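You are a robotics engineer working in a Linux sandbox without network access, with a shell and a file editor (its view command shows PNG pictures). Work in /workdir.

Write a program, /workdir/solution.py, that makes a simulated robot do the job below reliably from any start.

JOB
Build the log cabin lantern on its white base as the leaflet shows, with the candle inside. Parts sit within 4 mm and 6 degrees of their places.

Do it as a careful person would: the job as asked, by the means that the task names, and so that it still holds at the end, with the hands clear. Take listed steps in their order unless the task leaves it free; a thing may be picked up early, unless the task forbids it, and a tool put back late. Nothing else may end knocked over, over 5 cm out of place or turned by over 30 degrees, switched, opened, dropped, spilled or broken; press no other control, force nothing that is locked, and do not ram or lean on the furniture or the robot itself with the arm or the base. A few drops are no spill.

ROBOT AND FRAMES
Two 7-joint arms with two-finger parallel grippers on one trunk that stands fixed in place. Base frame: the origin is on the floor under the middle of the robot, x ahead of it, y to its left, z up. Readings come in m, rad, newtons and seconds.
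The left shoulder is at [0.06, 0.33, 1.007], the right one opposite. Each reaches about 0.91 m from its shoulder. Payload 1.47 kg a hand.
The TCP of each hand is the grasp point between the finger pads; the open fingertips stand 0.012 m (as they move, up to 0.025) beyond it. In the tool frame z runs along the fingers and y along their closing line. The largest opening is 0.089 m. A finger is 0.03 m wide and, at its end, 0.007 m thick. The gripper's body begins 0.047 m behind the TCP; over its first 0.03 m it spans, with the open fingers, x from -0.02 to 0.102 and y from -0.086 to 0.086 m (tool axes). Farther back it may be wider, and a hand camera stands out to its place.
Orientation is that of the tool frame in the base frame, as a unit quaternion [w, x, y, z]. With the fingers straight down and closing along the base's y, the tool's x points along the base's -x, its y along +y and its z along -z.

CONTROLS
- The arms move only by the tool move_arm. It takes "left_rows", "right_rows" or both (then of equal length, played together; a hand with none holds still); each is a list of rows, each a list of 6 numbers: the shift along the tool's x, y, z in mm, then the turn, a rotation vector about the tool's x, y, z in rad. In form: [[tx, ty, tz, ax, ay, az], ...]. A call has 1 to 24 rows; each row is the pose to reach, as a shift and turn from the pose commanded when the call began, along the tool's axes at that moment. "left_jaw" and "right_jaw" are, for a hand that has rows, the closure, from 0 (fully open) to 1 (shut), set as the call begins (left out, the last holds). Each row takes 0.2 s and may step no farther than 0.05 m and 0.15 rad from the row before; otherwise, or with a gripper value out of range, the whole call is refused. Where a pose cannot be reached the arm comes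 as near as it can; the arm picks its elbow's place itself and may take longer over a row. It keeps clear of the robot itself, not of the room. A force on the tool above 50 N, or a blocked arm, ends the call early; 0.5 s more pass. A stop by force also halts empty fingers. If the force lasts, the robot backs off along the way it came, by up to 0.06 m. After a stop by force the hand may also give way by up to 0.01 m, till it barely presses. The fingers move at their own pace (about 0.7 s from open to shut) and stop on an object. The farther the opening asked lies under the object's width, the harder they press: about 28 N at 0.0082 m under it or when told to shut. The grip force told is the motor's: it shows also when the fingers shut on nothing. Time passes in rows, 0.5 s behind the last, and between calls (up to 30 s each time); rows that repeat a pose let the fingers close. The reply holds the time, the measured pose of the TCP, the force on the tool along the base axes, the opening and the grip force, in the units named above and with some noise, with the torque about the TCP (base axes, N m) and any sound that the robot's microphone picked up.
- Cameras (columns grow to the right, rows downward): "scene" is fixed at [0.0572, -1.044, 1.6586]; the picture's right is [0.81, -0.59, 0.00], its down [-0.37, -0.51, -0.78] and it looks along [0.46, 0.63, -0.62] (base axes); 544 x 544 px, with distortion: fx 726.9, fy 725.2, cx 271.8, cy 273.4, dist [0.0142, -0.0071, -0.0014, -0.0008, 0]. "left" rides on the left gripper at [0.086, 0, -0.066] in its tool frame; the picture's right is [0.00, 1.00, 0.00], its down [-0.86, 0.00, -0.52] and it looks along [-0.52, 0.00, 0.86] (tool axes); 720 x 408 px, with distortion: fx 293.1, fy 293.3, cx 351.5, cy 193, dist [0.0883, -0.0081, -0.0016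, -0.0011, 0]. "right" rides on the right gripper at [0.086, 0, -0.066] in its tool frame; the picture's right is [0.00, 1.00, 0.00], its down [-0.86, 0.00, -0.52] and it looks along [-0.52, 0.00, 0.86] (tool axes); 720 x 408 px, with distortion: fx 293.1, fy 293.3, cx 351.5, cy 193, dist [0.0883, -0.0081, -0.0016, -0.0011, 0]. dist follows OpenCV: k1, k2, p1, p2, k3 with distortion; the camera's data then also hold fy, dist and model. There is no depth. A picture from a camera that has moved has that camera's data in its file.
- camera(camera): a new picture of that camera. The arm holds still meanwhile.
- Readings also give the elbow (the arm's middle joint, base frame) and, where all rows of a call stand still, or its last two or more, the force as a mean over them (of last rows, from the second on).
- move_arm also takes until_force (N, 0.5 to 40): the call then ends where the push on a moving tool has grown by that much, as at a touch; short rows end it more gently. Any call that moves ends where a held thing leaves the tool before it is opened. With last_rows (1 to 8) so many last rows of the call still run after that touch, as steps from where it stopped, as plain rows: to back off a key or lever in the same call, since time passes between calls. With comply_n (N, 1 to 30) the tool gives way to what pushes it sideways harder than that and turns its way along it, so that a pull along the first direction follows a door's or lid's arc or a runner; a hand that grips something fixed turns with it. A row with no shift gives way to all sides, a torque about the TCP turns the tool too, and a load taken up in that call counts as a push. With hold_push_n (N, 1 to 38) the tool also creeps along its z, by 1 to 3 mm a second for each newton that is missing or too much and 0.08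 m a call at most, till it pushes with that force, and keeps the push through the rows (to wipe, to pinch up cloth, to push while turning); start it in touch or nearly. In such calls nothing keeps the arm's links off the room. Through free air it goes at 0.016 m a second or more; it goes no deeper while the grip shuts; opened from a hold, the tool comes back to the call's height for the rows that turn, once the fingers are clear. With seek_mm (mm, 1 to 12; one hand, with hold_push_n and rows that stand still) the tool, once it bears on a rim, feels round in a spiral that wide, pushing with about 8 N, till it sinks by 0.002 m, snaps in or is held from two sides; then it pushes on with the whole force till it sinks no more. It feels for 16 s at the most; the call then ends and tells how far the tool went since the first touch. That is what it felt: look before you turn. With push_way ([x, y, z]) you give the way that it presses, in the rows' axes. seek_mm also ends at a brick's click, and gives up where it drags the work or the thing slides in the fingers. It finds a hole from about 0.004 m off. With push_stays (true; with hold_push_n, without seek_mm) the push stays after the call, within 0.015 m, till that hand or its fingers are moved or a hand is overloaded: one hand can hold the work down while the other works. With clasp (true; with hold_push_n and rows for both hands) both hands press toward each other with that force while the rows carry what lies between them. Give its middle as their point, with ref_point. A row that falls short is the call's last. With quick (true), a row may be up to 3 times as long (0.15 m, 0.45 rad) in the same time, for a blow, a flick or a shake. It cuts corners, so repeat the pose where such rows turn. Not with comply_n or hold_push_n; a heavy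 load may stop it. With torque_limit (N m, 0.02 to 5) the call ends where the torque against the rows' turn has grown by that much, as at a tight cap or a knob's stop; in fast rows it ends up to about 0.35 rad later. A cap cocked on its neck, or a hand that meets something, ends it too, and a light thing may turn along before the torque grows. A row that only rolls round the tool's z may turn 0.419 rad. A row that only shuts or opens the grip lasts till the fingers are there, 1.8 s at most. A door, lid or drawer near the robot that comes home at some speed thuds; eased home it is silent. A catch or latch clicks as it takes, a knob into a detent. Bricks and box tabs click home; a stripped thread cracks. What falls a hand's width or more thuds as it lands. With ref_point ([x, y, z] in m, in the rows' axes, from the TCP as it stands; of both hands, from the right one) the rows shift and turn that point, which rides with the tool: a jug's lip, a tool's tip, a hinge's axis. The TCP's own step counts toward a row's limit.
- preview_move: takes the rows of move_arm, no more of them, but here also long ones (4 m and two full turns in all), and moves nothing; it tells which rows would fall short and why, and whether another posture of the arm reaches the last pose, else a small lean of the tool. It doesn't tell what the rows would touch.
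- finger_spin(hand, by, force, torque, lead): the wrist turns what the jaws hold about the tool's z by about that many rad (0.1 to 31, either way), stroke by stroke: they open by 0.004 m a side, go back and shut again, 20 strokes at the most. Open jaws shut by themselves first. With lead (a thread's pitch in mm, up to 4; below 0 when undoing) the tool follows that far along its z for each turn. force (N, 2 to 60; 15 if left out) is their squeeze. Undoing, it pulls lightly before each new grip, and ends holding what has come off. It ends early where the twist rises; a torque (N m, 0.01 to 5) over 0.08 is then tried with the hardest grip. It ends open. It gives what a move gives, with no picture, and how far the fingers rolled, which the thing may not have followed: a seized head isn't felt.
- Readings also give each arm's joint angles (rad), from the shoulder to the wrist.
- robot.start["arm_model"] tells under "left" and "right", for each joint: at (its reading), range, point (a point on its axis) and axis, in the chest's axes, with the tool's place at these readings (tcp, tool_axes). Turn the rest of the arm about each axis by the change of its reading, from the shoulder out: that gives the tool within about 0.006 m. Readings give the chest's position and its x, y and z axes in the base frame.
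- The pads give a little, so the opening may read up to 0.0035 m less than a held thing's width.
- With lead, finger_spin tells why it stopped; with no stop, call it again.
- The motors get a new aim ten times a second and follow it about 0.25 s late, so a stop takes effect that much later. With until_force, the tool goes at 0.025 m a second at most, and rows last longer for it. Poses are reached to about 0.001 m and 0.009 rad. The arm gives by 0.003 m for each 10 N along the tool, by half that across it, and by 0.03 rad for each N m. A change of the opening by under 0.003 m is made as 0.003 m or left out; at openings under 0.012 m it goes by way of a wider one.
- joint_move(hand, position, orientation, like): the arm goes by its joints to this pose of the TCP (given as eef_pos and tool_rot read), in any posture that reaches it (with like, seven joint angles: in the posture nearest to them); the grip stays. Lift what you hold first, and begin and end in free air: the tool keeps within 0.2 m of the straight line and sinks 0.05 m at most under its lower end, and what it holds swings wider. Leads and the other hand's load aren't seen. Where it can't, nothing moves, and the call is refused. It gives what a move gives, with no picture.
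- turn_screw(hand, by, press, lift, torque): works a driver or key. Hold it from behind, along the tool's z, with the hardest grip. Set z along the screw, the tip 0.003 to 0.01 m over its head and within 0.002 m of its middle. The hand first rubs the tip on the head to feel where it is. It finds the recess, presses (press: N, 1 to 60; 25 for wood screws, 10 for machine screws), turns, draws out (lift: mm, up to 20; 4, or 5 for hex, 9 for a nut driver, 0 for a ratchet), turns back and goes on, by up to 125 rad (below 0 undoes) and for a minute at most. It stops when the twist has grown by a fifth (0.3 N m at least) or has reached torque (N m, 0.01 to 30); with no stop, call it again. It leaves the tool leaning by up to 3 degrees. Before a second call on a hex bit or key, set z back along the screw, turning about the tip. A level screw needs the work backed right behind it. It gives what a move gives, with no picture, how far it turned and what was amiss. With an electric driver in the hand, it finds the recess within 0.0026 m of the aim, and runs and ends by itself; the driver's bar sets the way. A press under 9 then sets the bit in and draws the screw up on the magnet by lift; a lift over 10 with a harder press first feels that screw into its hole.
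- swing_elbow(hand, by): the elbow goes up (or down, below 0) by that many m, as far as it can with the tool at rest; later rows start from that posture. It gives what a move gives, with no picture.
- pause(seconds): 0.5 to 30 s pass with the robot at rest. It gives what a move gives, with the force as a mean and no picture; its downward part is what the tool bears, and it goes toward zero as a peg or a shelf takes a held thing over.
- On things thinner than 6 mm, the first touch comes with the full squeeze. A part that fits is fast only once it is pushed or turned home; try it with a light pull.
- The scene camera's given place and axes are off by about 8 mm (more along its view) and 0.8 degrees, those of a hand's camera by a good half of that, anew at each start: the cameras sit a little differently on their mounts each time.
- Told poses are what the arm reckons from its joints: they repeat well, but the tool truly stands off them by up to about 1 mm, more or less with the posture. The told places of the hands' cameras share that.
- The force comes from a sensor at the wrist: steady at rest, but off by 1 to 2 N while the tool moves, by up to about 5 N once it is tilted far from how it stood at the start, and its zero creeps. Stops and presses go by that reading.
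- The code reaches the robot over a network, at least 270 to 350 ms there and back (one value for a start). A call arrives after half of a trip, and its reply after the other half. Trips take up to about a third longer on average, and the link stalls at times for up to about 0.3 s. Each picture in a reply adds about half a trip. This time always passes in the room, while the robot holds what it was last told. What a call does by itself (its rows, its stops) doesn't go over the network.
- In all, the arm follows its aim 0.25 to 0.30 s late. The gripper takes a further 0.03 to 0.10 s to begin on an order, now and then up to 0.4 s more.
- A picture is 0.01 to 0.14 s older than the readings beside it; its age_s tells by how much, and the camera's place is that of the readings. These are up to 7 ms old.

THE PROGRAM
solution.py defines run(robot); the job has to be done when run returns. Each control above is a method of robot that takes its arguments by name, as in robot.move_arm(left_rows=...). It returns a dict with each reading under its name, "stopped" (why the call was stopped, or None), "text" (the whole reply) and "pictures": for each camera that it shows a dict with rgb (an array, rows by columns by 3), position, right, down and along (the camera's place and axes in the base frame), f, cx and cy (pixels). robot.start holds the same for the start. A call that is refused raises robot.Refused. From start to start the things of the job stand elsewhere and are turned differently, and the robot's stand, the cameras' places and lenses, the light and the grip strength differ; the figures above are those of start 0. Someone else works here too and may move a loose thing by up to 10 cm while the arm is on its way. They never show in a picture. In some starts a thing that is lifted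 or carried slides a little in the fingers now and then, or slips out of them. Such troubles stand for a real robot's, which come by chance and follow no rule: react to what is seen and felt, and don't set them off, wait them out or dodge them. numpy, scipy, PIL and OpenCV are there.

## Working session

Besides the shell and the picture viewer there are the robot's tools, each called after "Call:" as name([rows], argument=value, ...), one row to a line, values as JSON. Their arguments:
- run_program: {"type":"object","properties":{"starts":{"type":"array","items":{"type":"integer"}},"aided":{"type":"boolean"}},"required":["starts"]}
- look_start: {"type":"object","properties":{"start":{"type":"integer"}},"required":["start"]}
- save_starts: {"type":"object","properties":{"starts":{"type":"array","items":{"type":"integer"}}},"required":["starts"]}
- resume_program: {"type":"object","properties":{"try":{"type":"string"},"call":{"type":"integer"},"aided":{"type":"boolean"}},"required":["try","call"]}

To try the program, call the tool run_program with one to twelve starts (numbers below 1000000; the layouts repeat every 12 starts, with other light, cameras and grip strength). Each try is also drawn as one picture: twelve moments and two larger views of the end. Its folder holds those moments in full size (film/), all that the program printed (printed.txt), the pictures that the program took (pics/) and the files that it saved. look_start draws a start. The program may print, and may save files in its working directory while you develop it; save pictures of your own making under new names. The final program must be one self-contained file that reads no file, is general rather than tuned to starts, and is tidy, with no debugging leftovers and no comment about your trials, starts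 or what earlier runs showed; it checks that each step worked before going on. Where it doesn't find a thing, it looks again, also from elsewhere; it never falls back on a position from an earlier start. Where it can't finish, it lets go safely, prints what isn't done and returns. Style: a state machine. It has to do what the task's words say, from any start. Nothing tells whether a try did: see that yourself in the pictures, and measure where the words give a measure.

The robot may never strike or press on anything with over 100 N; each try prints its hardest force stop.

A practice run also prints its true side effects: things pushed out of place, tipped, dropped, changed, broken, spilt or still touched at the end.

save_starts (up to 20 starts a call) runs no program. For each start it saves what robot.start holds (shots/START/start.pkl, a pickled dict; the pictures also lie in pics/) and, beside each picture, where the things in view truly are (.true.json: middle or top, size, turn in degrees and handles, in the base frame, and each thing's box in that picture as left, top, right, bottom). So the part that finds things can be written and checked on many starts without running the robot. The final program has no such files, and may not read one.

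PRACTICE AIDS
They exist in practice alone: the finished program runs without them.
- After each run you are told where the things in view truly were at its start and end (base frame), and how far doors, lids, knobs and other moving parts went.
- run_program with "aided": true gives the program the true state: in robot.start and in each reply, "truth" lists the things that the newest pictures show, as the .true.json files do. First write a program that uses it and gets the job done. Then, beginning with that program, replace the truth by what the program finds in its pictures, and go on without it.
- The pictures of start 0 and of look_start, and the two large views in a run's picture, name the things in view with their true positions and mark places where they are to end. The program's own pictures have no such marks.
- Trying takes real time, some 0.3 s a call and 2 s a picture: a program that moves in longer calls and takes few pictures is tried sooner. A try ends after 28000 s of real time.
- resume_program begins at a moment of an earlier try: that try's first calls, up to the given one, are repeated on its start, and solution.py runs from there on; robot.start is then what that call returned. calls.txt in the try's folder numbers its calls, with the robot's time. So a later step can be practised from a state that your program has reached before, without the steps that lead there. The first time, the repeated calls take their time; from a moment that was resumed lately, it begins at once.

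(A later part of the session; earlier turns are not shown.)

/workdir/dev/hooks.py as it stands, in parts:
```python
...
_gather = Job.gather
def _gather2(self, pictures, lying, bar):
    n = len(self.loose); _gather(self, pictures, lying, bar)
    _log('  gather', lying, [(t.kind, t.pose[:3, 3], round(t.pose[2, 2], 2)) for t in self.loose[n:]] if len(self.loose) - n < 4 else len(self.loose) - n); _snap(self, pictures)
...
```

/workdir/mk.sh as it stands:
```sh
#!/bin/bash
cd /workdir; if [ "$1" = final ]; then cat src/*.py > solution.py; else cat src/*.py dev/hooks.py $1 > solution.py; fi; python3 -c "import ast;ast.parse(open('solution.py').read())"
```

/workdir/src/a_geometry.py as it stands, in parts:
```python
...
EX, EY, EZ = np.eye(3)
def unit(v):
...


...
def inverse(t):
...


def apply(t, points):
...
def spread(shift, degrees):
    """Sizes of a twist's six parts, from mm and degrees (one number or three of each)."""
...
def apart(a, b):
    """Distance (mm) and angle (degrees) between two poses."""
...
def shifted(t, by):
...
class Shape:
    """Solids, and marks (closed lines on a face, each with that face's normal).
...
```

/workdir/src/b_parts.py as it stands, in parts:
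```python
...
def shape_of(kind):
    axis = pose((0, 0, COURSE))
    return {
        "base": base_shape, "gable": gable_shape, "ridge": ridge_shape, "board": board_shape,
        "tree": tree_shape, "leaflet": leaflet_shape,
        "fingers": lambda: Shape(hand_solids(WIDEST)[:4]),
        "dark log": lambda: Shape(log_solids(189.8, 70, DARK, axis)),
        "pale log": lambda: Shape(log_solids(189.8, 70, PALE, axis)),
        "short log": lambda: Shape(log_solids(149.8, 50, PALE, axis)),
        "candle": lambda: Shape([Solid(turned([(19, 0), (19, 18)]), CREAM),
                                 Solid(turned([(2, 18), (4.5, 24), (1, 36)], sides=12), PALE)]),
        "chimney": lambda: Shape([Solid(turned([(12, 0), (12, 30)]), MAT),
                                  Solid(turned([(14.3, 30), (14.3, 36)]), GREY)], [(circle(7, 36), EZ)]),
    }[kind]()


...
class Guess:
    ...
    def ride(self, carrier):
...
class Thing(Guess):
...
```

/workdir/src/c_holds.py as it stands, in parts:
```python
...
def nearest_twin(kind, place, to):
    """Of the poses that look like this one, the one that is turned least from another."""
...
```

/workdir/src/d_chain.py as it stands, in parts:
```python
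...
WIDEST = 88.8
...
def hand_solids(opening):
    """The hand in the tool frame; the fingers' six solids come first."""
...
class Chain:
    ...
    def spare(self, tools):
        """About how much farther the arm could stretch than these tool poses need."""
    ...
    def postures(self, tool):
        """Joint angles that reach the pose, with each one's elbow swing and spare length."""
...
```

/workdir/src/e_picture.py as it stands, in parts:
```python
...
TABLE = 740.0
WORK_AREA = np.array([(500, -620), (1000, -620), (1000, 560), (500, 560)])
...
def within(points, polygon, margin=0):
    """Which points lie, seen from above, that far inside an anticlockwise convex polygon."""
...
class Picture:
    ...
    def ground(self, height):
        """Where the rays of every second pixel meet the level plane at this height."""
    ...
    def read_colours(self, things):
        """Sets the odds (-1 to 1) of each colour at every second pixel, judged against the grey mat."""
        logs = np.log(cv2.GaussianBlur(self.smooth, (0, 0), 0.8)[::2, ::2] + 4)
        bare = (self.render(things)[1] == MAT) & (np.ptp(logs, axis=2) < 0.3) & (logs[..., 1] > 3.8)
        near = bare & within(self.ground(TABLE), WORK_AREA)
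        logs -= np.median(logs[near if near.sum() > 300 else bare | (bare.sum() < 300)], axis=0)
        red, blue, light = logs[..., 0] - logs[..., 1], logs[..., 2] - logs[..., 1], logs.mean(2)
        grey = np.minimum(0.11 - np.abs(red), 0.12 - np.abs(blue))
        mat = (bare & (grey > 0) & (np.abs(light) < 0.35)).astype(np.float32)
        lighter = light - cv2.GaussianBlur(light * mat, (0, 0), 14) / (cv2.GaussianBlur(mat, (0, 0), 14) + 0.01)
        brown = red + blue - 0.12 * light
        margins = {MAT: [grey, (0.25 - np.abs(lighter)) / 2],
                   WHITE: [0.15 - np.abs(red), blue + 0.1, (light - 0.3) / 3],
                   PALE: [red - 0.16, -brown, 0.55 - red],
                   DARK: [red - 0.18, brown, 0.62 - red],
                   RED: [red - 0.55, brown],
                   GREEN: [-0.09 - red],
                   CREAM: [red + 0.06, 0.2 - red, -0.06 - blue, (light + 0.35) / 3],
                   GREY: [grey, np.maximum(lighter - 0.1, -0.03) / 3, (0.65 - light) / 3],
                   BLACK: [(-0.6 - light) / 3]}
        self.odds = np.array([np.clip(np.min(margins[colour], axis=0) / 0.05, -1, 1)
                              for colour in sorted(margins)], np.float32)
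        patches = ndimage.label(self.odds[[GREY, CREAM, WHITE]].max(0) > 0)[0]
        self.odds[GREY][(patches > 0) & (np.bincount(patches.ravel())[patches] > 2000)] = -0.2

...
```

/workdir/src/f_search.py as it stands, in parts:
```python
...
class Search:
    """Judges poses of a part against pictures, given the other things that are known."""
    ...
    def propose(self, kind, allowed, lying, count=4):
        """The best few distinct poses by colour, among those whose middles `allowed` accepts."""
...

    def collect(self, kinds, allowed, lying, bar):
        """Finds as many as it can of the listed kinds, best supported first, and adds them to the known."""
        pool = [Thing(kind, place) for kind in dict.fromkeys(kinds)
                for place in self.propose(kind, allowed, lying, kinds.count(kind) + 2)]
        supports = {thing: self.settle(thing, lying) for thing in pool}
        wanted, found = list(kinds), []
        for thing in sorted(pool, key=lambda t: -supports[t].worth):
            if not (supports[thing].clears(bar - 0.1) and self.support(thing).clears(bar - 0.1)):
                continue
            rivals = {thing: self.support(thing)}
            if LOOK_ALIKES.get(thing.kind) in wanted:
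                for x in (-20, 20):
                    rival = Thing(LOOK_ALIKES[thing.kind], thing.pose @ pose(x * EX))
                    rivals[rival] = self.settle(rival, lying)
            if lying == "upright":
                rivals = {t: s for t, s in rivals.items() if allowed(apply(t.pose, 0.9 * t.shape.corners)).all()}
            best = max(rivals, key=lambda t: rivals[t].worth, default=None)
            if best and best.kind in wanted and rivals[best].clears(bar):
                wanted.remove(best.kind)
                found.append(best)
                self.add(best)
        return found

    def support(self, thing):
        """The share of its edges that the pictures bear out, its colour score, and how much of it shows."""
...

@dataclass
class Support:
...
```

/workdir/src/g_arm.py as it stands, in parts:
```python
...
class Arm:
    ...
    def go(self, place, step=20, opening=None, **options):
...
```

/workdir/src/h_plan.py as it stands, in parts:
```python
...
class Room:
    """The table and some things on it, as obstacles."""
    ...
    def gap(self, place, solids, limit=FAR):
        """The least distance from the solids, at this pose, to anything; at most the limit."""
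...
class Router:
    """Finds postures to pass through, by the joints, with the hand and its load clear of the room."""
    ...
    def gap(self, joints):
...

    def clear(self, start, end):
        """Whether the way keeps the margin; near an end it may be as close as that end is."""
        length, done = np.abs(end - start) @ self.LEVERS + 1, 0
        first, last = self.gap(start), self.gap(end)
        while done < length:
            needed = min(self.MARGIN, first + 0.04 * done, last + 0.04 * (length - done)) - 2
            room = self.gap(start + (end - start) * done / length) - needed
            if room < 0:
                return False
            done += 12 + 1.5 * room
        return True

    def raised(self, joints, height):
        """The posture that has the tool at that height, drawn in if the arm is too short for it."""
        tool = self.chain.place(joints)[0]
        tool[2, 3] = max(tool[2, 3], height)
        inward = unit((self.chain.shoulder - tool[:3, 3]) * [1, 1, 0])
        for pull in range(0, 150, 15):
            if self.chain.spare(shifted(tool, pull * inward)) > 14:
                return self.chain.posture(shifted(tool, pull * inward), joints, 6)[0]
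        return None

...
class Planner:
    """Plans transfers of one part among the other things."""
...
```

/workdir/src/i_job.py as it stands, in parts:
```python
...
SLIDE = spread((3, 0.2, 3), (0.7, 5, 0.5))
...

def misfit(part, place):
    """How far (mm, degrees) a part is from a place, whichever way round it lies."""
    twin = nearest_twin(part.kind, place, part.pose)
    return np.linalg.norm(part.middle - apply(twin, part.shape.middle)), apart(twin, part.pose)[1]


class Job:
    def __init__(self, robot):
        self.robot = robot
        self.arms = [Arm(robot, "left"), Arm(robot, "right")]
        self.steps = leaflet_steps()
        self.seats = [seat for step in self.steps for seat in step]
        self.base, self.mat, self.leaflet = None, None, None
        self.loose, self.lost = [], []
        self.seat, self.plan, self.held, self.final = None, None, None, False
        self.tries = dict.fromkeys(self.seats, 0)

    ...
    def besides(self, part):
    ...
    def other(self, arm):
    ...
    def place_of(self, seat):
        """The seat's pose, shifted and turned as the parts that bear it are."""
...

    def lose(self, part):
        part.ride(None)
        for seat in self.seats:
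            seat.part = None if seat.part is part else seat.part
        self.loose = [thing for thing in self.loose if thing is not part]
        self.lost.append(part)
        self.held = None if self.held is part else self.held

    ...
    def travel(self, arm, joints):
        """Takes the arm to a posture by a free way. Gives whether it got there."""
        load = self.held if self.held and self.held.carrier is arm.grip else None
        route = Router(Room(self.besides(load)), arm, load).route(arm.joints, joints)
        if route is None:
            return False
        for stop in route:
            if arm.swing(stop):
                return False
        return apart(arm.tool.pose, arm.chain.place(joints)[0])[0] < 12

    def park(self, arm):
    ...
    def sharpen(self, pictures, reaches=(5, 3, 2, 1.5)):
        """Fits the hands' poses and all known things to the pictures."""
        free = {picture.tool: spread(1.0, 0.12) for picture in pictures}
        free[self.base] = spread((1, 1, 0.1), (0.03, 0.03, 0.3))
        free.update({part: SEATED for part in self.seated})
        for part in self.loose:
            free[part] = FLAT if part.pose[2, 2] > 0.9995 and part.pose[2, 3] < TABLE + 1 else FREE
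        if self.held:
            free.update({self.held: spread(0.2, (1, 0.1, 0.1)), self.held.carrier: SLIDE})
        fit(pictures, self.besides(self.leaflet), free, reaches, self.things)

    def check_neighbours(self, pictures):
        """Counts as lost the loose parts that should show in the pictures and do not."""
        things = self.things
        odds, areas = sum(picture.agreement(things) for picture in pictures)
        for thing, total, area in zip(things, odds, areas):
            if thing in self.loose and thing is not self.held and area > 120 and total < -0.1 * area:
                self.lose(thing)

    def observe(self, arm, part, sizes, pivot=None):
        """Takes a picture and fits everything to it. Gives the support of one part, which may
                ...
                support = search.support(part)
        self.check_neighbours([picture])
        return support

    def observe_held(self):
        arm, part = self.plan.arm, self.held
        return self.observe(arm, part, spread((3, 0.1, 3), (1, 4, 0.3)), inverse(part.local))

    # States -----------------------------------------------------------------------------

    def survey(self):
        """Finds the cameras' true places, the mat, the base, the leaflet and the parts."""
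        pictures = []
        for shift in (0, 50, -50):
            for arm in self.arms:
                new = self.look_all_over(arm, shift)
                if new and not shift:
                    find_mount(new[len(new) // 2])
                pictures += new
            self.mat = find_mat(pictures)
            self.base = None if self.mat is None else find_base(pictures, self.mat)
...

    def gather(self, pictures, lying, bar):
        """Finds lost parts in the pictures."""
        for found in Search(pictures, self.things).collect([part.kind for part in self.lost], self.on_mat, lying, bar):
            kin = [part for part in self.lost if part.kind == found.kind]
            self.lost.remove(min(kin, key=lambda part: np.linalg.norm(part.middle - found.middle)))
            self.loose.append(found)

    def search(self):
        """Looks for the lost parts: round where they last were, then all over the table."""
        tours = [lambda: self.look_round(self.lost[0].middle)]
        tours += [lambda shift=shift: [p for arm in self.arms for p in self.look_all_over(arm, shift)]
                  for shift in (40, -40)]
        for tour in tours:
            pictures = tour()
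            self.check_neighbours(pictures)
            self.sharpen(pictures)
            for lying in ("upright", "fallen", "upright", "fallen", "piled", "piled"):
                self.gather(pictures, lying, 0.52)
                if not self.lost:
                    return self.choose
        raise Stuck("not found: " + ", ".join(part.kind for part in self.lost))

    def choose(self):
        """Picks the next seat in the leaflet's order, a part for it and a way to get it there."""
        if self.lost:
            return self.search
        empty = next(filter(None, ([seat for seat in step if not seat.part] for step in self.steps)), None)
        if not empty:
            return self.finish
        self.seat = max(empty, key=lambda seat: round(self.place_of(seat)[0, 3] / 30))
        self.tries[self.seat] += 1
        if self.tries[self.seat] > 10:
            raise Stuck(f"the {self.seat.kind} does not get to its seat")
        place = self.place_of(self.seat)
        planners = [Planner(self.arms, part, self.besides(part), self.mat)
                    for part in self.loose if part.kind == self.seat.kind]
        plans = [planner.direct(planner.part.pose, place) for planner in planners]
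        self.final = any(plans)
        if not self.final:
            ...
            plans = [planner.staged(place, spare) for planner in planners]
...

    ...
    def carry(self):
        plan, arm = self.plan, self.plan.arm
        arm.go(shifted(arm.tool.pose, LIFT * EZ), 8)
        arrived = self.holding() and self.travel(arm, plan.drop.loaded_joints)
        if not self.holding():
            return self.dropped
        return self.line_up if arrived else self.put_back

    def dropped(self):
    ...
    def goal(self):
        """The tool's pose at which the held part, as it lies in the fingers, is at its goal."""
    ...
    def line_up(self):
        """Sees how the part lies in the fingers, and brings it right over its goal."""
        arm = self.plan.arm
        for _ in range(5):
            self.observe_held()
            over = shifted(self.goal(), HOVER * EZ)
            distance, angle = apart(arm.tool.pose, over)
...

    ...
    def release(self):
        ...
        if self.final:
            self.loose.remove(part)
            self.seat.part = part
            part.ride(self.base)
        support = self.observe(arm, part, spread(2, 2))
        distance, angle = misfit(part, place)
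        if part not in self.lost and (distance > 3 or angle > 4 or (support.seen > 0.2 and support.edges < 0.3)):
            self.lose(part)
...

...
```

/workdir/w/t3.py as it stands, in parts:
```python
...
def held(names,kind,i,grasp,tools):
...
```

```bash
cd /workdir && cat > w/ed.py <<'E'
def rep(f,old,new,cnt=1):
    f='/workdir/src/'+f if '/' not in f else f
    s=open(f).read(); assert s.count(old)>=1,('missing',old[:60]); assert cnt!=1 or s.count(old)==1,('multi',old[:60]); open(f,'w').write(s.replace(old,new))
def cut(f,a,b,new):
    f='/workdir/src/'+f if '/' not in f else f
    s=open(f).read(); i=s.index(a); j=s.index(b,i+1) if b else len(s); open(f,'w').write(s[:i]+new+s[j:])
E
python3 - <<'E'
exec(open('/workdir/w/ed.py').read())
rep('e_picture.py','''        near = bare & within(self.ground(TABLE), WORK_AREA)
''','''        near, glaring = bare & within(self.ground(TABLE), WORK_AREA), logs[..., 0] > np.log(248)
''')
rep('e_picture.py','''        grey = np.minimum(0.11''','''        red = np.where(glaring, np.maximum(red, -0.55 * blue), red)
        grey = np.minimum(0.11''')
rep('b_parts.py','''        "fingers": lambda: Shape(hand_solids(WIDEST)[:4]),
''','''        "fingers": lambda: Shape(hand_solids(WIDEST)[:4]), "hand": lambda: Shape(hand_solids(WIDEST)),
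''')
rep('f_search.py','''    def collect(self, kinds, allowed, lying, bar):
        """Finds as many as it can of the listed kinds, best supported first, and adds them to the known."""
        pool = [Thing(kind, place) for kind in dict.fromkeys(kinds)
                for place in self.propose(kind, allowed, lying, kinds.count(kind) + 2)]
''','''    def collect(self, kinds, allowed, lying, bar, hints=()):
        """Finds as many as it can of the listed kinds, best supported first, and adds them to the known.

        Where there are hints, only poses near those are tried.
        """
        pool = [Thing(hint.kind, hint.pose) for hint in hints] or [
            Thing(kind, place) for kind in dict.fromkeys(kinds)
            for place in self.propose(kind, allowed, lying, kinds.count(kind) + 2)]
''')
cut('h_plan.py','    def raised(self','@dataclass','''    def withdrawn(self, joints, lowest):
        """Free postures near this one, with the tool raised over that height and drawn toward the shoulder."""
        tool, found = self.chain.place(joints)[0], []
        inward = unit((self.chain.shoulder - tool[:3, 3]) * [1, 1, 0])
        for rise, pull in itertools.product((30, 60, 100, 160, 250), (0, 80, 170)):
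            high = shifted(tool, max(lowest + rise - tool[2, 3], 0) * EZ + pull * inward)
            high = shifted(high, max(14 - self.chain.spare(high), 0) * 1.3 * inward)
            posture = self.chain.posture(high, joints, 6)[0]
            if posture is not None and self.length(joints, posture) > 20 and self.gap(posture) > self.MARGIN:
                found.append(posture)
        return found

    def route(self, start, end):
        """The postures to go through, the end included; None where no way was found."""
        if self.clear(start, end):
            return [end]
        lowest = min(self.chain.place(joints)[0][2, 3] for joints in (start, end))
        ups, downs = ([[]] + [[q] for q in self.withdrawn(joints, lowest)] for joints in (start, end))
        ways = [[start, *up, *down, end] for up in ups for down in downs][1:]
        known = {}
        for way in sorted(ways, key=lambda way: sum(200 + self.length(a, b) for a, b in zip(way, way[1:]))):
            for a, b in sorted(zip(way, way[1:]), key=lambda leg: self.length(*leg)):
                if (id(a), id(b)) not in known:
                    known[id(a), id(b)] = self.clear(a, b)
                if not known[id(a), id(b)]:
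                    break
            else:
                return way[1:]
        return None


''')
rep('h_plan.py','''    def clear(self, start, end):''','''    def length(self, start, end):
        """The farthest that any point of the hand can go between two postures."""
        return np.abs(end - start) @ self.LEVERS

    def clear(self, start, end):''')
rep('h_plan.py','length, done = np.abs(end - start) @ self.LEVERS + 1, 0','length, done = self.length(start, end) + 1, 0')

J='i_job.py'
rep(J,'''        route = Router(Room(self.besides(load)), arm, load).route(arm.joints, joints)
''','''        room = Room(self.besides(load) + [Thing("hand", self.other(arm).tool.pose)])
        route = Router(room, arm, load).route(arm.joints, joints)
''')
rep(J,'''            free.update({self.held: spread(0.2, (1, 0.1, 0.1)), self.held.carrier: SLIDE})
''','''            arm = self.plan.arm
            free.update({self.held: spread(0.2, (1, 0.1, 0.1)), arm.grip: SLIDE, arm.tool: spread(1.0, 0.12)})
''')
rep(J,'''total < -0.1 * area:
                self.lose(thing)
''','''total < -0.1 * area:
                if Search(pictures, self.besides(thing)).support(thing).edges < 0.5:
                    self.lose(thing)
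''')
cut(J,'    def observe_held(self):','    # States ---','''    def observe_held(self):
        return self.observe(self.watcher, self.held, spread((3, 0.1, 3), (1, 4, 0.3)), inverse(self.held.local))

    def post_watcher(self, place):
        """A board held by its faces shows edge-on to its own hand, so the other hand comes to watch the place."""
        self.watcher = self.plan.arm
        if self.plan.part.kind == "board" and abs(self.plan.hold[2, 1]) > 0.9:
            arm, target = self.other(self.plan.arm), place[:3, 3]
            for back, aside, yaw in itertools.product((90, 130), (110, 160), (40, 70, 0)):
                view = arm.view(target + (-back, aside * arm.side, 230), target, -yaw * arm.side)
                joints, strain = arm.chain.posture(view, arm.joints, 0.1)
                if strain < 4 and self.travel(arm, joints):
                    self.watcher = arm
                    return

''')
rep(J,'''self.seat, self.plan, self.held, self.final = None, None, None, False''','''self.seat, self.plan, self.held, self.watcher, self.final = None, None, None, None, False''')
rep(J,'''        return self.line_up if arrived else self.put_back
''','''        if not arrived:
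            return self.put_back
        self.post_watcher(plan.goal)
        return self.line_up
''')
rep(J,'''        plan, arm = self.plan, self.plan.arm
        if not self.travel(arm, plan.pick.loaded_joints):''','''        plan, arm = self.plan, self.plan.arm
        self.park(self.other(arm))
        if not self.travel(arm, plan.pick.loaded_joints):''')
rep(J,'''        self.observe_held()
        arm.go(shifted(self.goal(), -3''','''        self.post_watcher(plan.goal)
        self.observe_held()
        arm.go(shifted(self.goal(), -3''')
rep(J,'''        support = self.observe(arm, part, spread(2, 2))''','''        support = self.observe(self.watcher, part, spread(2, 2))''')
cut(J,'    def gather(self','    def search(self','''    def gather(self, pictures, lying, bar, hints=()):
        """Finds lost parts in the pictures."""
        kinds = [part.kind for part in self.lost]
        for found in Search(pictures, self.things).collect(kinds, self.on_mat, lying, bar, hints):
            kin = [part for part in self.lost if part.kind == found.kind]
            self.lost.remove(min(kin, key=lambda part: np.linalg.norm(part.middle - found.middle)))
            self.loose.append(found)

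''')
rep(J,'''            for lying in ("upright", "fallen", "upright", "fallen", "piled", "piled"):
                self.gather(pictures, lying, 0.52)
                if not self.lost:
                    return self.choose
''','''            self.gather(pictures, "piled", 0.55, self.lost)
            for lying in ("upright", "fallen", "upright", "fallen", "piled", "piled"):
                if self.lost:
                    self.gather(pictures, lying, 0.55)
            if not self.lost:
                return self.choose
''')
rep(J,'''        place = self.place_of(self.seat)
        planners = [Planner(self.arms, part, self.besides(part), self.mat)
                    for part in self.loose if part.kind == self.seat.kind]
''','''        place, parts = self.place_of(self.seat), [part for part in self.loose if part.kind == self.seat.kind]
        for part in parts:
            if sits(part, place):
                self.seat_part(part)
                return self.choose
        planners = [Planner(self.arms, part, self.besides(part), self.mat) for part in parts]
''')
rep(J,'''            self.loose.remove(part)
            self.seat.part = part
            part.ride(self.base)
        support''','''            self.seat_part(part)
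        support''')
rep(J,'''        distance, angle = misfit(part, place)
        if part not in self.lost and (distance > 3 or angle > 4 or (support.seen > 0.2 and support.edges < 0.3)):''','''        if part not in self.lost and (not sits(part, place) or (support.seen > 0.2 and support.edges < 0.3)):''')
cut(J,'def misfit','class Job','''def sits(part, place):
    """Whether a part is at a place, whichever way round it lies."""
    twin = nearest_twin(part.kind, place, part.pose)
    return np.linalg.norm(part.middle - apply(twin, part.shape.middle)) < 3 and apart(twin, part.pose)[1] < 4


''')
rep(J,'''    def lose(self, part):''','''    def seat_part(self, part):
        self.loose.remove(part)
        self.seat.part = part
        part.ride(self.base)

    def lose(self, part):''')
H='/workdir/dev/hooks.py'
rep(H,'def _gather2(self, pictures, lying, bar):\n    n = len(self.loose); _gather(self, pictures, lying, bar)','def _gather2(self, pictures, lying, *a):\n    n = len(self.loose); _gather(self, pictures, lying, *a)')
E
export OMP_NUM_THREADS=1; python3 w/t14.py 19 21 22 2>&1 | grep "layout\|board\|None\|STUCK\|Error" | cut -c1-200
```

```text
layout 7
  board     [553. -91.] STG z l [ -0.  -2. -10.] [ 5. -2. -8.] w 14.0 [-1. -0. 41.] c18.8 st 0.0 0.0 dq0.6 2 2 cpu 1.9 0.5 [681. -40. 848.]
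  board     [681. -40.]     z r [3. 9. 2.] [ 3.  9. -2.] w 5.6 [114.  -3.  10.] c15.7 st 0.3 0.0 dq1.5 2 3 cpu 0.1 0.8 
  board     [ 746. -346.]     z r [ -0.   2. -10.] [ 5.  2. -8.] w 14.0 [-1. -0. 41.] c0.3 st 0.1 0.0 dq1.3 2 3 cpu 0.0 0.7 
layout 9
  board     [ 748. -331.] STG z r [  0.   2. -10.] [ 5.  2. -8.] w 14.0 [-1. -0. 41.] c19.0 st 0.0 0.0 dq1.1 3 3 cpu 1.9 0.7 [675. -21. 848.]
  board     [675. -21.]     z r [3. 9. 2.] [ 3.  9. -2.] w 5.6 [-114.    3.   10.] c15.8 st 0.4 0.0 dq1.5 3 3 cpu 0.1 1.4 
  board     [570. -54.]     z l [  0.  -2. -10.] [ 5. -2. -8.] w 14.0 [-1. -0. 41.] c0.4 st 0.5 0.0 dq0.7 2 2 cpu 0.0 0.5 
layout 10
  board     [ 751. -354.] STG z r [ -0.   2. -10.] [ 5.  2. -8.] w 14.0 [ 1.  0. 41.] c19.2 st 0.2 0.0 dq1.3 2 3 cpu 1.9 0.6 [665.  -4. 847.]
  board     [665.  -4.]     z r [3. 9. 2.] [ 3.  9. -2.] w 5.6 [114.  -3.  10.] c15.9 st 0.6 0.0 dq1.5 3 3 cpu 0.1 1.2 
  board     [557. -82.]     z r [ -0.   2. -10.] [ 5.  2. -8.] w 14.0 [-31.  -0.  41.] c0.6 st 0.0 0.0 dq0.7 2 3 cpu 0.2 0.6 
```

```bash
cd /workdir && ./mk.sh && cat > w/sum.py <<'E'
import sys,glob,re,os
import numpy as np
for d in sorted(sum([glob.glob('/workdir/runs/'+a+'*') for a in sys.argv[1:] if a[0]!='-'],[])):
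    if not os.path.exists(d+'/log.txt'): continue
    L=open(d+'/log.txt').read().split('\n'); print('==',os.path.basename(d),L[-2][:9],open(d+'/printed.txt').read().strip().replace('\n',' | ')[-200:])
    worst=0; low=0; plan=''; said=''; g=0
    for l in L:
        b=l[8:].strip(); out=None
        if b.startswith('plan'): plan=l; 
        if b.startswith('see'):
            e=float(re.search(r' e([\d.]+)',b)[1]); m=np.array(re.search(r'moved \[(.*?)\]',b)[1].split(),float)
            if e<0.5 or np.abs(m[:3]).max()>3 or np.abs(m[3:]).max()>3 or 'LOST' in b: out=re.sub(r'slack \[.*?\]','',l)
        elif b.startswith('seated'):
            m=np.array(re.search(r'\[(.*?)\]',b)[1].split(),float); worst=max(worst,np.linalg.norm(m[:3]))
            if np.linalg.norm(m[:3])>2.2: out=l
        elif b in('SEARCH','DROPPED','PUT_BACK') or b.startswith(('route None','REFUSED')) or (b.startswith('survey') and '[]' not in b): out=l[:120]
        elif b.startswith('gather') and '[]' not in b and g: out=l.replace('array','')
        elif b.startswith(('move','join')):
            if re.search('hud|eard|ound',b) or (re.search('stopped',b) and state not in('LOWER',)) or re.search('reach|short',b): out=l[:60]+l[60:][-110:]
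            if state=='LOWER': low+=1
        if b.startswith('survey'): g=1
        if b.isupper() and ' ' not in b:
            if low>1: print('      lower calls',low,l[:9],plan[9:30])
            low=0; state=b
        if out:
            if plan!=said and '-q' not in sys.argv: print(' ',re.sub(' +',' ',plan)[:140]); said=plan
            print('   ',re.sub(' +',' ',out)[:190])
    print('   worst seat %.1f'%worst)
E
```

```text
(no output)
```

Call:
run_program(starts=[1,2,3,4])

```text
start 1: the program ran to its end; ended at 929 s after 451 calls; force stops 0; side effects: none; picture: runs/013_start1/film.png
truly, at the start (base frame, m): cabin base middle [0.712, -0.046, 0.755], turned -88.0 degrees; battery candle middle [0.528, 0.075, 0.758], turned -75.0 degrees; long dark log middle [0.637, 0.249, 0.751], turned -86.0 degrees; long dark log middle [0.81, 0.249, 0.751], turned -88.0 degrees; short log middle [0.592, -0.239, 0.751], turned -6.0 degrees; short log middle [0.579, -0.299, 0.751], turned 5.0 degrees; long pale log middle [0.539, 0.228, 0.751], turned -97.0 degrees; long pale log middle [0.697, 0.219, 0.751], turned -86.0 degrees; short log middle [0.589, -0.354, 0.751], turned 1.0 degrees; short log middle [0.595, -0.401, 0.751], turned -4.0 degrees; long pale log middle [0.589, 0.235, 0.751], turned -90.0 degrees; long pale log middle [0.75, 0.236, 0.751], turned -94.0 degrees; gable middle [0.642, 0.386, 0.773], turned 0.0 degrees; gable middle [0.803, -0.509, 0.773], turned -20.0 degrees; ridge beam middle [0.886, -0.344, 0.76], turned -106.0 degrees; roof board middle [0.548, -0.078, 0.751], turned -93.0 degrees
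truly, at the end (base frame, m): cabin base middle [0.712, -0.046, 0.755], turned -88.0 degrees; battery candle middle [0.711, -0.021, 0.774], turned -84.0 degrees; long dark log middle [0.662, -0.023, 0.767], turned -88.0 degrees; long dark log middle [0.762, -0.019, 0.767], turned -88.0 degrees; short log middle [0.709, 0.049, 0.778], turned 2.0 degrees; short log middle [0.715, -0.091, 0.778], turned 2.0 degrees; long pale log middle [0.662, -0.024, 0.81], turned -87.0 degrees; long pale log middle [0.662, -0.023, 0.789], turned -88.0 degrees; short log middle [0.709, 0.048, 0.8], turned 1.0 degrees; long pale log middle [0.762, -0.02, 0.81], turned -87.0 degrees; long pale log middle [0.762, -0.02, 0.789], turned -88.0 degrees; gable middle [0.709, 0.048, 0.844], turned 3.0 degrees; gable middle [0.716, -0.092, 0.844], turned 3.0 degrees; ridge beam middle [0.712, -0.023, 0.881], turned -87.0 degrees; roof board middle [0.76, -0.019, 0.857], turned -87.0 degrees; roof board middle [0.664, -0.024, 0.857], turned -87.0 degrees
The lantern is built.

start 2: the program ran to its end; ended at 786 s after 390 calls; force stops 0; side effects: none; picture: runs/013_start2/film.png
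truly, at the start (base frame, m): cabin base middle [0.726, -0.054, 0.755], turned -89.0 degrees; battery candle middle [0.583, 0.059, 0.758], turned -90.0 degrees; long dark log middle [0.639, 0.21, 0.751], turned -96.0 degrees; long dark log middle [0.807, 0.208, 0.751], turned -89.0 degrees; short log middle [0.582, -0.236, 0.751], turned 4.0 degrees; short log middle [0.579, -0.308, 0.751], turned -1.0 degrees; long pale log middle [0.522, 0.244, 0.751], turned -83.0 degrees; long pale log middle [0.709, 0.222, 0.751], turned -91.0 degrees; short log middle [0.6, -0.35, 0.751], turned 0.0 degrees; short log middle [0.593, -0.419, 0.751], turned 1.0 degrees; long pale log middle [0.586, 0.248, 0.751], turned -88.0 degrees; long pale log middle [0.755, 0.249, 0.751], turned -91.0 degrees; gable middle [0.629, 0.396, 0.773], turned -17.0 degrees; gable middle [0.746, -0.498, 0.773], turned -1.0 degrees; ridge beam middle [0.845, -0.361, 0.76], turned -112.0 degrees; roof board middle [0.553, -0.086, 0.751], turned -90.0 degrees
truly, at the end (base frame, m): cabin base middle [0.726, -0.054, 0.755], turned -89.0 degrees; battery candle middle [0.724, -0.03, 0.774], turned -83.0 degrees; long dark log middle [0.776, -0.028, 0.767], turned -89.0 degrees; long dark log middle [0.676, -0.031, 0.767], turned -89.0 degrees; short log middle [0.724, 0.041, 0.778], turned 2.0 degrees; long pale log middle [0.777, -0.027, 0.81], turned -89.0 degrees; long pale log middle [0.677, -0.031, 0.789], turned -89.0 degrees; short log middle [0.728, -0.099, 0.778], turned 2.0 degrees; short log middle [0.729, -0.099, 0.8], turned 2.0 degrees; long pale log middle [0.777, -0.027, 0.789], turned -89.0 degrees; long pale log middle [0.677, -0.03, 0.81], turned -89.0 degrees; gable middle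 [0.726, 0.042, 0.844], turned 1.0 degrees; gable middle [0.728, -0.098, 0.844], turned 1.0 degrees; ridge beam middle [0.727, -0.028, 0.881], turned -89.0 degrees; roof board middle [0.775, -0.026, 0.857], turned -89.0 degrees; roof board middle [0.679, -0.028, 0.857], turned -89.0 degrees
The lantern is built.

start 3: the program ran to its end; ended at 772 s after 373 calls; force stops 0; side effects: none; picture: runs/013_start3/film.png
truly, at the start (base frame, m): cabin base middle [0.712, -0.029, 0.755], turned -92.0 degrees; battery candle middle [0.564, 0.051, 0.758], turned -84.0 degrees; long dark log middle [0.643, 0.235, 0.751], turned -90.0 degrees; long dark log middle [0.807, 0.247, 0.751], turned -95.0 degrees; short log middle [0.6, -0.24, 0.751], turned 0.0 degrees; short log middle [0.591, -0.295, 0.751], turned -11.0 degrees; long pale log middle [0.547, 0.216, 0.751], turned -92.0 degrees; long pale log middle [0.7, 0.232, 0.751], turned -83.0 degrees; short log middle [0.582, -0.359, 0.751], turned -5.0 degrees; short log middle [0.597, -0.413, 0.751], turned -4.0 degrees; long pale log middle [0.589, 0.235, 0.751], turned -90.0 degrees; long pale log middle [0.751, 0.235, 0.751], turned -90.0 degrees; gable middle [0.585, 0.39, 0.773], turned 16.0 degrees; gable middle [0.858, -0.496, 0.773], turned -16.0 degrees; ridge beam middle [0.881, -0.338, 0.76], turned -81.0 degrees; roof board middle [0.556, -0.101, 0.751], turned -92.0 degrees
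truly, at the end (base frame, m): cabin base middle [0.712, -0.029, 0.755], turned -92.0 degrees; long dark log middle [0.764, -0.006, 0.767], turned -92.0 degrees; long dark log middle [0.664, -0.003, 0.767], turned -92.0 degrees; short log middle [0.717, 0.066, 0.778], turned -2.0 degrees; short log middle [0.711, -0.074, 0.778], turned -2.0 degrees; long pale log middle [0.763, -0.006, 0.789], turned -92.0 degrees; long pale log middle [0.663, -0.002, 0.81], turned -92.0 degrees; short log middle [0.716, 0.066, 0.8], turned -2.0 degrees; short log middle [0.71, -0.074, 0.8], turned -2.0 degrees; long pale log middle [0.763, -0.005, 0.81], turned -92.0 degrees; long pale log middle [0.663, -0.002, 0.789], turned -92.0 degrees; gable middle [0.716, 0.066, 0.844], turned -2.0 degrees; gable middle [0.71, -0.074, 0.844], turned -2.0 degrees; ridge beam middle [0.713, -0.003, 0.883], turned -92.0 degrees; roof board middle [0.556, -0.101, 0.751], turned -92.0 degrees; roof board middle [0.665, -0.003, 0.857], turned -92.0 degrees
Stopped: the board does not get to its seat
Not in place: board, board, tree, tree, chimney

start 4: the program ran to its end; ended at 842 s after 412 calls; force stops 0; side effects: none; picture: runs/013_start4/film.png
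truly, at the start (base frame, m): cabin base middle [0.717, -0.036, 0.755], turned -91.0 degrees; battery candle middle [0.53, 0.078, 0.758], turned -102.0 degrees; long dark log middle [0.653, 0.235, 0.751], turned -87.0 degrees; long dark log middle [0.822, 0.265, 0.751], turned -82.0 degrees; short log middle [0.601, -0.228, 0.751], turned 9.0 degrees; short log middle [0.575, -0.28, 0.751], turned 1.0 degrees; long pale log middle [0.546, 0.215, 0.751], turned -92.0 degrees; long pale log middle [0.706, 0.234, 0.751], turned -90.0 degrees; short log middle [0.6, -0.338, 0.751], turned 12.0 degrees; short log middle [0.596, -0.405, 0.751], turned -3.0 degrees; long pale log middle [0.597, 0.237, 0.751], turned -95.0 degrees; long pale log middle [0.751, 0.235, 0.751], turned -90.0 degrees; gable middle [0.606, 0.37, 0.773], turned -4.0 degrees; gable middle [0.843, -0.51, 0.773], turned -11.0 degrees; ridge beam middle [0.916, -0.255, 0.76], turned -109.0 degrees; roof board middle [0.551, -0.084, 0.751], turned -90.0 degrees
truly, at the end (base frame, m): cabin base middle [0.717, -0.036, 0.755], turned -91.0 degrees; battery candle middle [0.718, -0.011, 0.774], turned -107.0 degrees; long dark log middle [0.768, -0.011, 0.767], turned -91.0 degrees; long dark log middle [0.668, -0.01, 0.767], turned -91.0 degrees; short log middle [0.72, 0.06, 0.778], turned -1.0 degrees; short log middle [0.717, -0.08, 0.778], turned -1.0 degrees; long pale log middle [0.769, -0.01, 0.789], turned -91.0 degrees; long pale log middle [0.67, -0.009, 0.81], turned -91.0 degrees; short log middle [0.72, 0.06, 0.8], turned -1.0 degrees; short log middle [0.718, -0.08, 0.8], turned -1.0 degrees; long pale log middle [0.77, -0.011, 0.81], turned -91.0 degrees; long pale log middle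 [0.669, -0.01, 0.789], turned -91.0 degrees; gable middle [0.721, 0.06, 0.844], turned -1.0 degrees; gable middle [0.72, -0.08, 0.844], turned -1.0 degrees; ridge beam middle [0.72, -0.01, 0.881], turned -91.0 degrees; roof board middle [0.768, -0.01, 0.857], turned -91.0 degrees
The lantern is built.
```

```bash
cd /workdir && python3 w/sum.py 013
```

```text
== 013_start1  928 451  The lantern is built.
   43 21 plan candle [527.6 75.5 740.3] final [710.5 -20.6 756.3] right z [ 1. 2. -10.] [ 1. 2. -10.] w 38 at [-2.5 2.5 32.3] cost 0.1 cpu 0.1
     79 29 see candle e0.78 c0.69 s0.99 moved [-0.1 -0.6 -3.5 0.4 1. -0.2] 
   90 35 plan dark log [636.6 249.9 739.8] final [760.3 -18.7 756.2] left z [ 2. -5. -9.] [ 2. -5. -9.] w 22.8 at [-2.8 -4. 33.7] cost 1.3 cpu
     100 39 see dark log e0.89 c0.61 s0.85 moved [ 0.2 0.1 0. 0. 0. -0. ] LOST pale log
     100 39 SEARCH
     112 44 gather upright [('pale log', ([601.1, 185.7, 740. ]), 1.0)]
      lower calls 11  479 233    plan gable [ 802.8 
   482 236 plan ridge [ 885.8 -343.9 739.7] STAGE [ 780. -540. 740.] right z [ 6. -2. -8.] [ 3. -6. -8.] w 8 at [ 0. -5.4 55.6] cost 5.7 cpu 0
     511 252 see ridge e0.64 c0.82 s0.77 moved [ 2.5 -1.5 0.1 -3.2 0.1 -0.2] 
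      lower calls 5  548 270    plan ridge [ 777.1 
   582 290 plan board [669.9 -22.8 847.6] final [752.4 -19.1 847.2] right z [ 2. 10. 2.] [ 2. 10. -2.] w 5.6 at [-113.6 3.1 9.9] cost 15.8 cpu
     590 294 see board e0.47 c0.06 s0.56 moved [ 0.2 -0.3 0.3 0.1 -0.2 0.2] 
     590 294 SEARCH
     601 299 gather piled [('board', ([669.4, -22.9, 848.4]), 0.84)]
   601 299 plan board [669.4 -22.9 848.4] final [752.2 -19.5 847.2] left z [ 3. -9. 2.] [ 3. -9. -2.] w 5.6 at [113.6 3.1 9.9] cost 15.6 cpu 0
     612 303 SEARCH
     624 308 gather piled [('board', ([669.3, -23.4, 848.5]), 0.84)]
   624 308 plan board [669.3 -23.4 848.5] final [752.2 -20.1 847.2] left z [ 3. -9. 2.] [ 3. -9. -2.] w 5.6 at [113.6 3.1 9.9] cost 15.6 cpu 0
     634 312 see board e0.46 c0.10 s0.74 moved [-0.2 -0.1 -0. -0.3 0.5 -0.3] 
     634 312 SEARCH
     647 317 gather piled [('board', ([669.2, -23.4, 848.6]), 0.85)]
   647 317 plan board [669.2 -23.4 848.6] final [752.2 -20.2 847.2] left z [ 3. -9. 2.] [ 3. -9. -2.] w 5.6 at [113.6 3.1 9.9] cost 15.6 cpu 0
     657 321 see board e0.47 c0.05 s0.74 moved [-2.4 1. -0.2 -0.6 0.5 0. ] 
     657 321 SEARCH
     669 326 gather piled [('board', ([669.5, -23.5, 848.4]), 0.84)]
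   669 326 plan board [669.5 -23.5 848.4] final [752.2 -20.4 847.2] left z [ 3. -9. 2.] [ 3. -9. -2.] w 5.6 at [113.6 3.1 9.9] cost 15.6 cpu 0
     677 330 SEARCH
     689 335 gather piled [('board', ([669.5, -23.6, 848.5]), 0.84)]
   689 335 plan board [669.5 -23.6 848.5] final [752.3 -20.4 847.3] left z [ 3. -9. 2.] [ 3. -9. -2.] w 5.6 at [113.6 3.1 9.9] cost 15.6 cpu 0
     700 339 see board e0.48 c0.15 s0.74 moved [-2.1 0.9 0. -0.2 0.5 0. ] 
     718 347 see board e0.94 c0.35 s0.98 moved [ 3.6 -1. -0.9 -0.3 -0.5 -0.3] 
   764 371 plan tree [ 632.9 -522.8 739.8] final [ 764.6 -158.1 756.3] right z [ 1. 3. -9.] [ 1. 3. -9.] w 34 at [ 0. -5.1 59.2] cost 0.2 cpu 
     782 380 see tree e0.43 c0.74 s0.91 moved [ 0.3 -0.6 0. -0.2 0.2 0. ] 
     785 382 see tree e0.45 c0.75 s0.91 moved [ 0.1 -0. 0. -0. -0. -0. ] 
     794 386 see tree e0.49 c0.75 s1.00 moved [ 0. 0.4 -0.1 -0. 0. 0. ] 
   794 386 plan chimney [804.1 398.2 740. ] final [711.3 -21.5 887. ] left z [ 3. -0. -9.] [ 3. 0. -9.] w 28.6 at [ 4.5 -4.5 51.1] cost 0.2 cp
     802 389 SEARCH
     811 393 gather piled [('chimney', ([814.6, 389.2, 742.8]), 0.93)]
   811 393 plan chimney [814.6 389.2 742.8] final [711.7 -22.6 887. ] left z [ 5. -5. -7.] [ 3. -2. -9.] w 28.6 at [ 0. -6.3 51.1] cost 0.3 cp
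     814 395 see chimney e0.43 c0.12 s0.59 moved [ 0.1 -0.2 0.1 -1.6 0.1 -0. ] 
     814 395 SEARCH
     823 399 gather piled [('chimney', ([815.8, 388.9, 743.2]), 0.91)]
   823 399 plan chimney [815.8 388.9 743.2] final [712. -23.7 887. ] left z [ 5. -5. -7.] [ 3. -2. -9.] w 28.6 at [ 0. -6.3 51.1] cost 0.3 cpu
     826 401 see chimney e0.45 c0.08 s0.58 moved [ 0.3 -0.5 0.4 -2.8 0.2 -0.8] 
     826 401 SEARCH
     835 406 gather upright [('chimney', ([804.8, 397.7, 740. ]), 1.0)]
   835 406 plan chimney [804.8 397.7 740. ] final [712.2 -23.9 887. ] left z [ 3. -1. -9.] [ 3. -1. -9.] w 28.6 at [-5.5 3.2 51.1] cost 0.1 cp
     840 408 SEARCH
     848 412 gather upright [('chimney', ([804.9, 397.5, 740. ]), 1.0)]
   848 412 plan chimney [804.9 397.5 740. ] final [712.2 -24.2 887. ] left z [ 3. -2. -9.] [ 3. -2. -9.] w 28.6 at [ 0. 6.3 51.1] cost 0.2 cpu
     852 414 SEARCH
     860 418 gather piled [('chimney', ([813.7, 390.7, 743.5]), 0.95)]
   860 418 plan chimney [813.7 390.7 743.5] final [712.2 -24.5 887. ] left z [ 4. -5. -8.] [ 2. -3. -9.] w 28.6 at [ 3.2 5.5 51.1] cost 0.2 cp
     863 420 see chimney e0.49 c0.23 s0.64 moved [-0.1 0.3 -0. 1. -0.2 -0. ] 
     875 426 see chimney e0.71 c-0.13 s0.96 moved [ 4.1 7.9 0.2 12.9 -5.2 -0.3] 
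   890 434 plan tree [ 519.6 -472.9 739.8] final [ 668.1 -163.7 756.3] right z [ 0. 2. -10.] [ -0. 2. -10.] w 34 at [-1.5 -2.6 57.7] cost 0.2 
     914 445 see tree e0.45 c0.78 s0.65 moved [ 0.1 0. 0.1 -0. -0. -0. ] 
   worst seat 1.8
== 013_start2  785 390  The lantern is built.
      lower calls 5   96  37    plan candle [582.7 
      lower calls 13  528 265    plan ridge [ 779.4 
   531 268 plan board [551.2 -85.7 739.1] STAGE [683.3 -28.8 847.4] right z [ -0. 2. -10.] [ 5. 2. -8.] w 14.0 at [ 0.6 0. 41.4] cost 19.0 cpu
     564 286 SEARCH
     576 291 gather piled [('board', ([685.9, -27.5, 847.1]), 0.84)]
   576 291 plan board [685.9 -27.5 847.1] final [765.6 -27.8 847.2] right z [3. 9. 2.] [ 3. 9. -2.] w 5.6 at [113.6 -3.1 9.9] cost 15.8 cpu 0.
     603 302 see board e0.84 c0.48 s0.96 moved [ 1.9 2.5 -3.1 0.1 -0.8 -0.5] 
      lower calls 14  637 318    plan board [685.9 -
     649 325 seated board [-2. 2.3 0.5 0.5 0.1 -0.4]
   649 325 plan board [ 738.2 -340. 738.5] final [684.8 -28.9 847.9] right z [ 0. 2. -10.] [ 5. 2. -8.] w 14.0 at [ 0.6 0. 41.4] cost 0.2 cpu 
     681 342 seated board [-2.3 1.1 -0.4 0.1 -0.1 -0.4]
   681 342 plan tree [ 605.5 -503.2 739.5] final [ 775.9 -168.6 755.8] right z [ 1. 3. -9.] [ 2. 3. -9.] w 34 at [ 0. -5.1 59.2] cost 0.5 cpu 
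     704 353 see tree e0.44 c0.73 s0.92 moved [ 0. 0. 0. 0. 0. -0.] 
   worst seat 3.1
== 013_start3  771 373  Stopped: the board does not get to its seat | Not in place: board, board, tree, tree, chimney
      lower calls 14  365 179    plan pale log [588.
      lower calls 3  377 185    plan pale log [588.
      lower calls 9  547 273    plan ridge [ 580.4 
   585 293 plan board [671.7 -3.8 847.3] final [754.7 -6.6 847.4] left z [ 3. -9. 2.] [ 3. -9. -2.] w 5.6 at [-113.6 -3.1 9.9] cost 15.6 cpu 0
     594 297 see board e0.49 c0.10 s0.51 moved [ 0.7 0.3 0.5 0.4 -0.3 -0.1] 
     594 297 SEARCH
     605 302 gather piled [('board', ([671.1, -3.7, 848.3]), 0.85)]
   605 302 plan board [671.1 -3.7 848.3] final [754.4 -6.8 847.4] left z [ 3. -10. 2.] [ 3. -9. -2.] w 5.6 at [-113.6 -3.1 9.9] cost 15.6 cpu 
     614 306 see board e0.49 c0.12 s0.51 moved [ 0.5 -0. -0.2 1. -0.2 0. ] 
     614 306 SEARCH
     626 311 gather piled [('board', ([670.9, -3.8, 848.2]), 0.85)]
   626 311 plan board [670.9 -3.8 848.2] final [754.3 -7. 847.5] left z [ 3. -9. 2.] [ 3. -9. -2.] w 5.6 at [-113.6 -3.1 9.9] cost 15.6 cpu 0.
     635 315 SEARCH
     646 320 gather piled [('board', ([671.3, -3.9, 848. ]), 0.84)]
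   646 320 plan board [671.3 -3.9 848. ] final [754.3 -6.9 847.5] left z [ 3. -10. 2.] [ 3. -9. -2.] w 5.6 at [-113.6 -3.1 9.9] cost 15.6 cpu 
     654 324 SEARCH
     667 329 gather piled [('board', ([671.3, -4.1, 847.9]), 0.84)]
   667 329 plan board [671.3 -4.1 847.9] final [754.4 -7. 847.5] left z [ 3. -10. 2.] [ 3. -9. -2.] w 5.6 at [-113.6 -3.1 9.9] cost 15.6 cpu 0
     675 333 SEARCH
     688 338 gather piled [('board', ([671. , -4. , 848.2]), 0.85)]
   688 338 plan board [671. -4. 848.2] final [754.4 -7. 847.6] left z [ 3. -9. 2.] [ 3. -9. -2.] w 5.6 at [-113.6 -3.1 9.9] cost 15.6 cpu 0.0
     696 341 SEARCH
     709 346 gather piled [('board', ([670.8, -4.2, 848.3]), 0.85)]
   709 346 plan board [670.8 -4.2 848.3] final [754.3 -7.1 847.6] left z [ 3. -9. 2.] [ 3. -9. -2.] w 5.6 at [-113.6 -3.1 9.9] cost 15.6 cpu 0
     717 350 SEARCH
     728 355 gather piled [('board', ([670.9, -3.9, 848.4]), 0.85)]
   728 355 plan board [670.9 -3.9 848.4] final [754.4 -7. 847.6] left z [ 3. -9. 2.] [ 3. -9. -2.] w 5.6 at [-113.6 -3.1 9.9] cost 15.6 cpu 0.
     736 358 see board e0.48 c0.11 s0.51 moved [ 0.5 -0.1 -0.5 1.1 -0.4 0. ] 
     736 358 SEARCH
     747 363 gather piled [('board', ([671. , -3.9, 848.4]), 0.85)]
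   747 363 plan board [671. -3.9 848.4] final [754.4 -6.9 847.7] left z [ 3. -10. 2.] [ 3. -9. -2.] w 5.6 at [-113.6 -3.1 9.9] cost 15.6 cpu 0
     756 367 see board e0.52 c0.13 s0.51 moved [ 4.7 -2.4 0. 1. -0.6 -0.2] 
     756 367 SEARCH
     768 372 gather piled [('board', ([671. , -3.9, 848.5]), 0.85)]
   worst seat 1.2
== 013_start4  841 412  The lantern is built.
      lower calls 5  237 110    plan pale log [547.
      lower calls 14  384 184    plan pale log [596.
      lower calls 14  420 203    plan pale log [596.
      lower calls 14  452 220    plan pale log [596.
   648 320 plan board [678.3 -7.8 848.1] final [760.2 -10. 847.2] left z [ 3. -9. 2.] [ 3. -9. -2.] w 5.6 at [-113.6 -3.1 9.9] cost 15.7 cpu 0
     656 324 see board e0.45 c0.07 s0.61 moved [ 0.2 1.2 -0.6 1. -0.7 -0. ] 
     656 324 SEARCH
     668 329 gather piled [('board', ([679.6, -7.8, 848.1]), 0.84)]
   668 329 plan board [679.6 -7.8 848.1] final [761.8 -10.1 846.7] left z [ 3. -9. 2.] [ 3. -9. -2.] w 5.6 at [-113.6 -3.1 9.9] cost 15.6 cpu 
     677 333 see board e0.41 c0.26 s0.50 moved [ 2.2 -0.2 -0.1 0.8 -0.2 0. ] 
     707 347 seated board [-1.5 3.5 0.6 0.5 -0.1 1. ]
   744 365 plan tree [ 693.5 -465.6 739.9] final [ 763.1 -150.6 756.6] right z [ 1. 3. -9.] [ 1. 3. -9.] w 34 at [-4.4 -2.5 59.2] cost 0.1 cpu
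     762 374 see tree e0.41 c0.73 s0.94 moved [-0.4 -0.3 -0.6 0. 0.1 -0. ] 
     765 376 see tree e0.45 c0.73 s0.94 moved [ 0. -0. 0.1 -0.1 0. 0. ] 
   773 380 plan chimney [735.8 372.1 740.3] final [720.2 -8.7 887.3] left z [ 2. -3. -9.] [ 2. -3. -9.] w 28.6 at [ 0. 6.3 51.1] cost 0.2 cpu 
     803 395 seated chimney [ 2.8 0. 0.1 -0.1 -0. -0. ]
   worst seat 3.9
```

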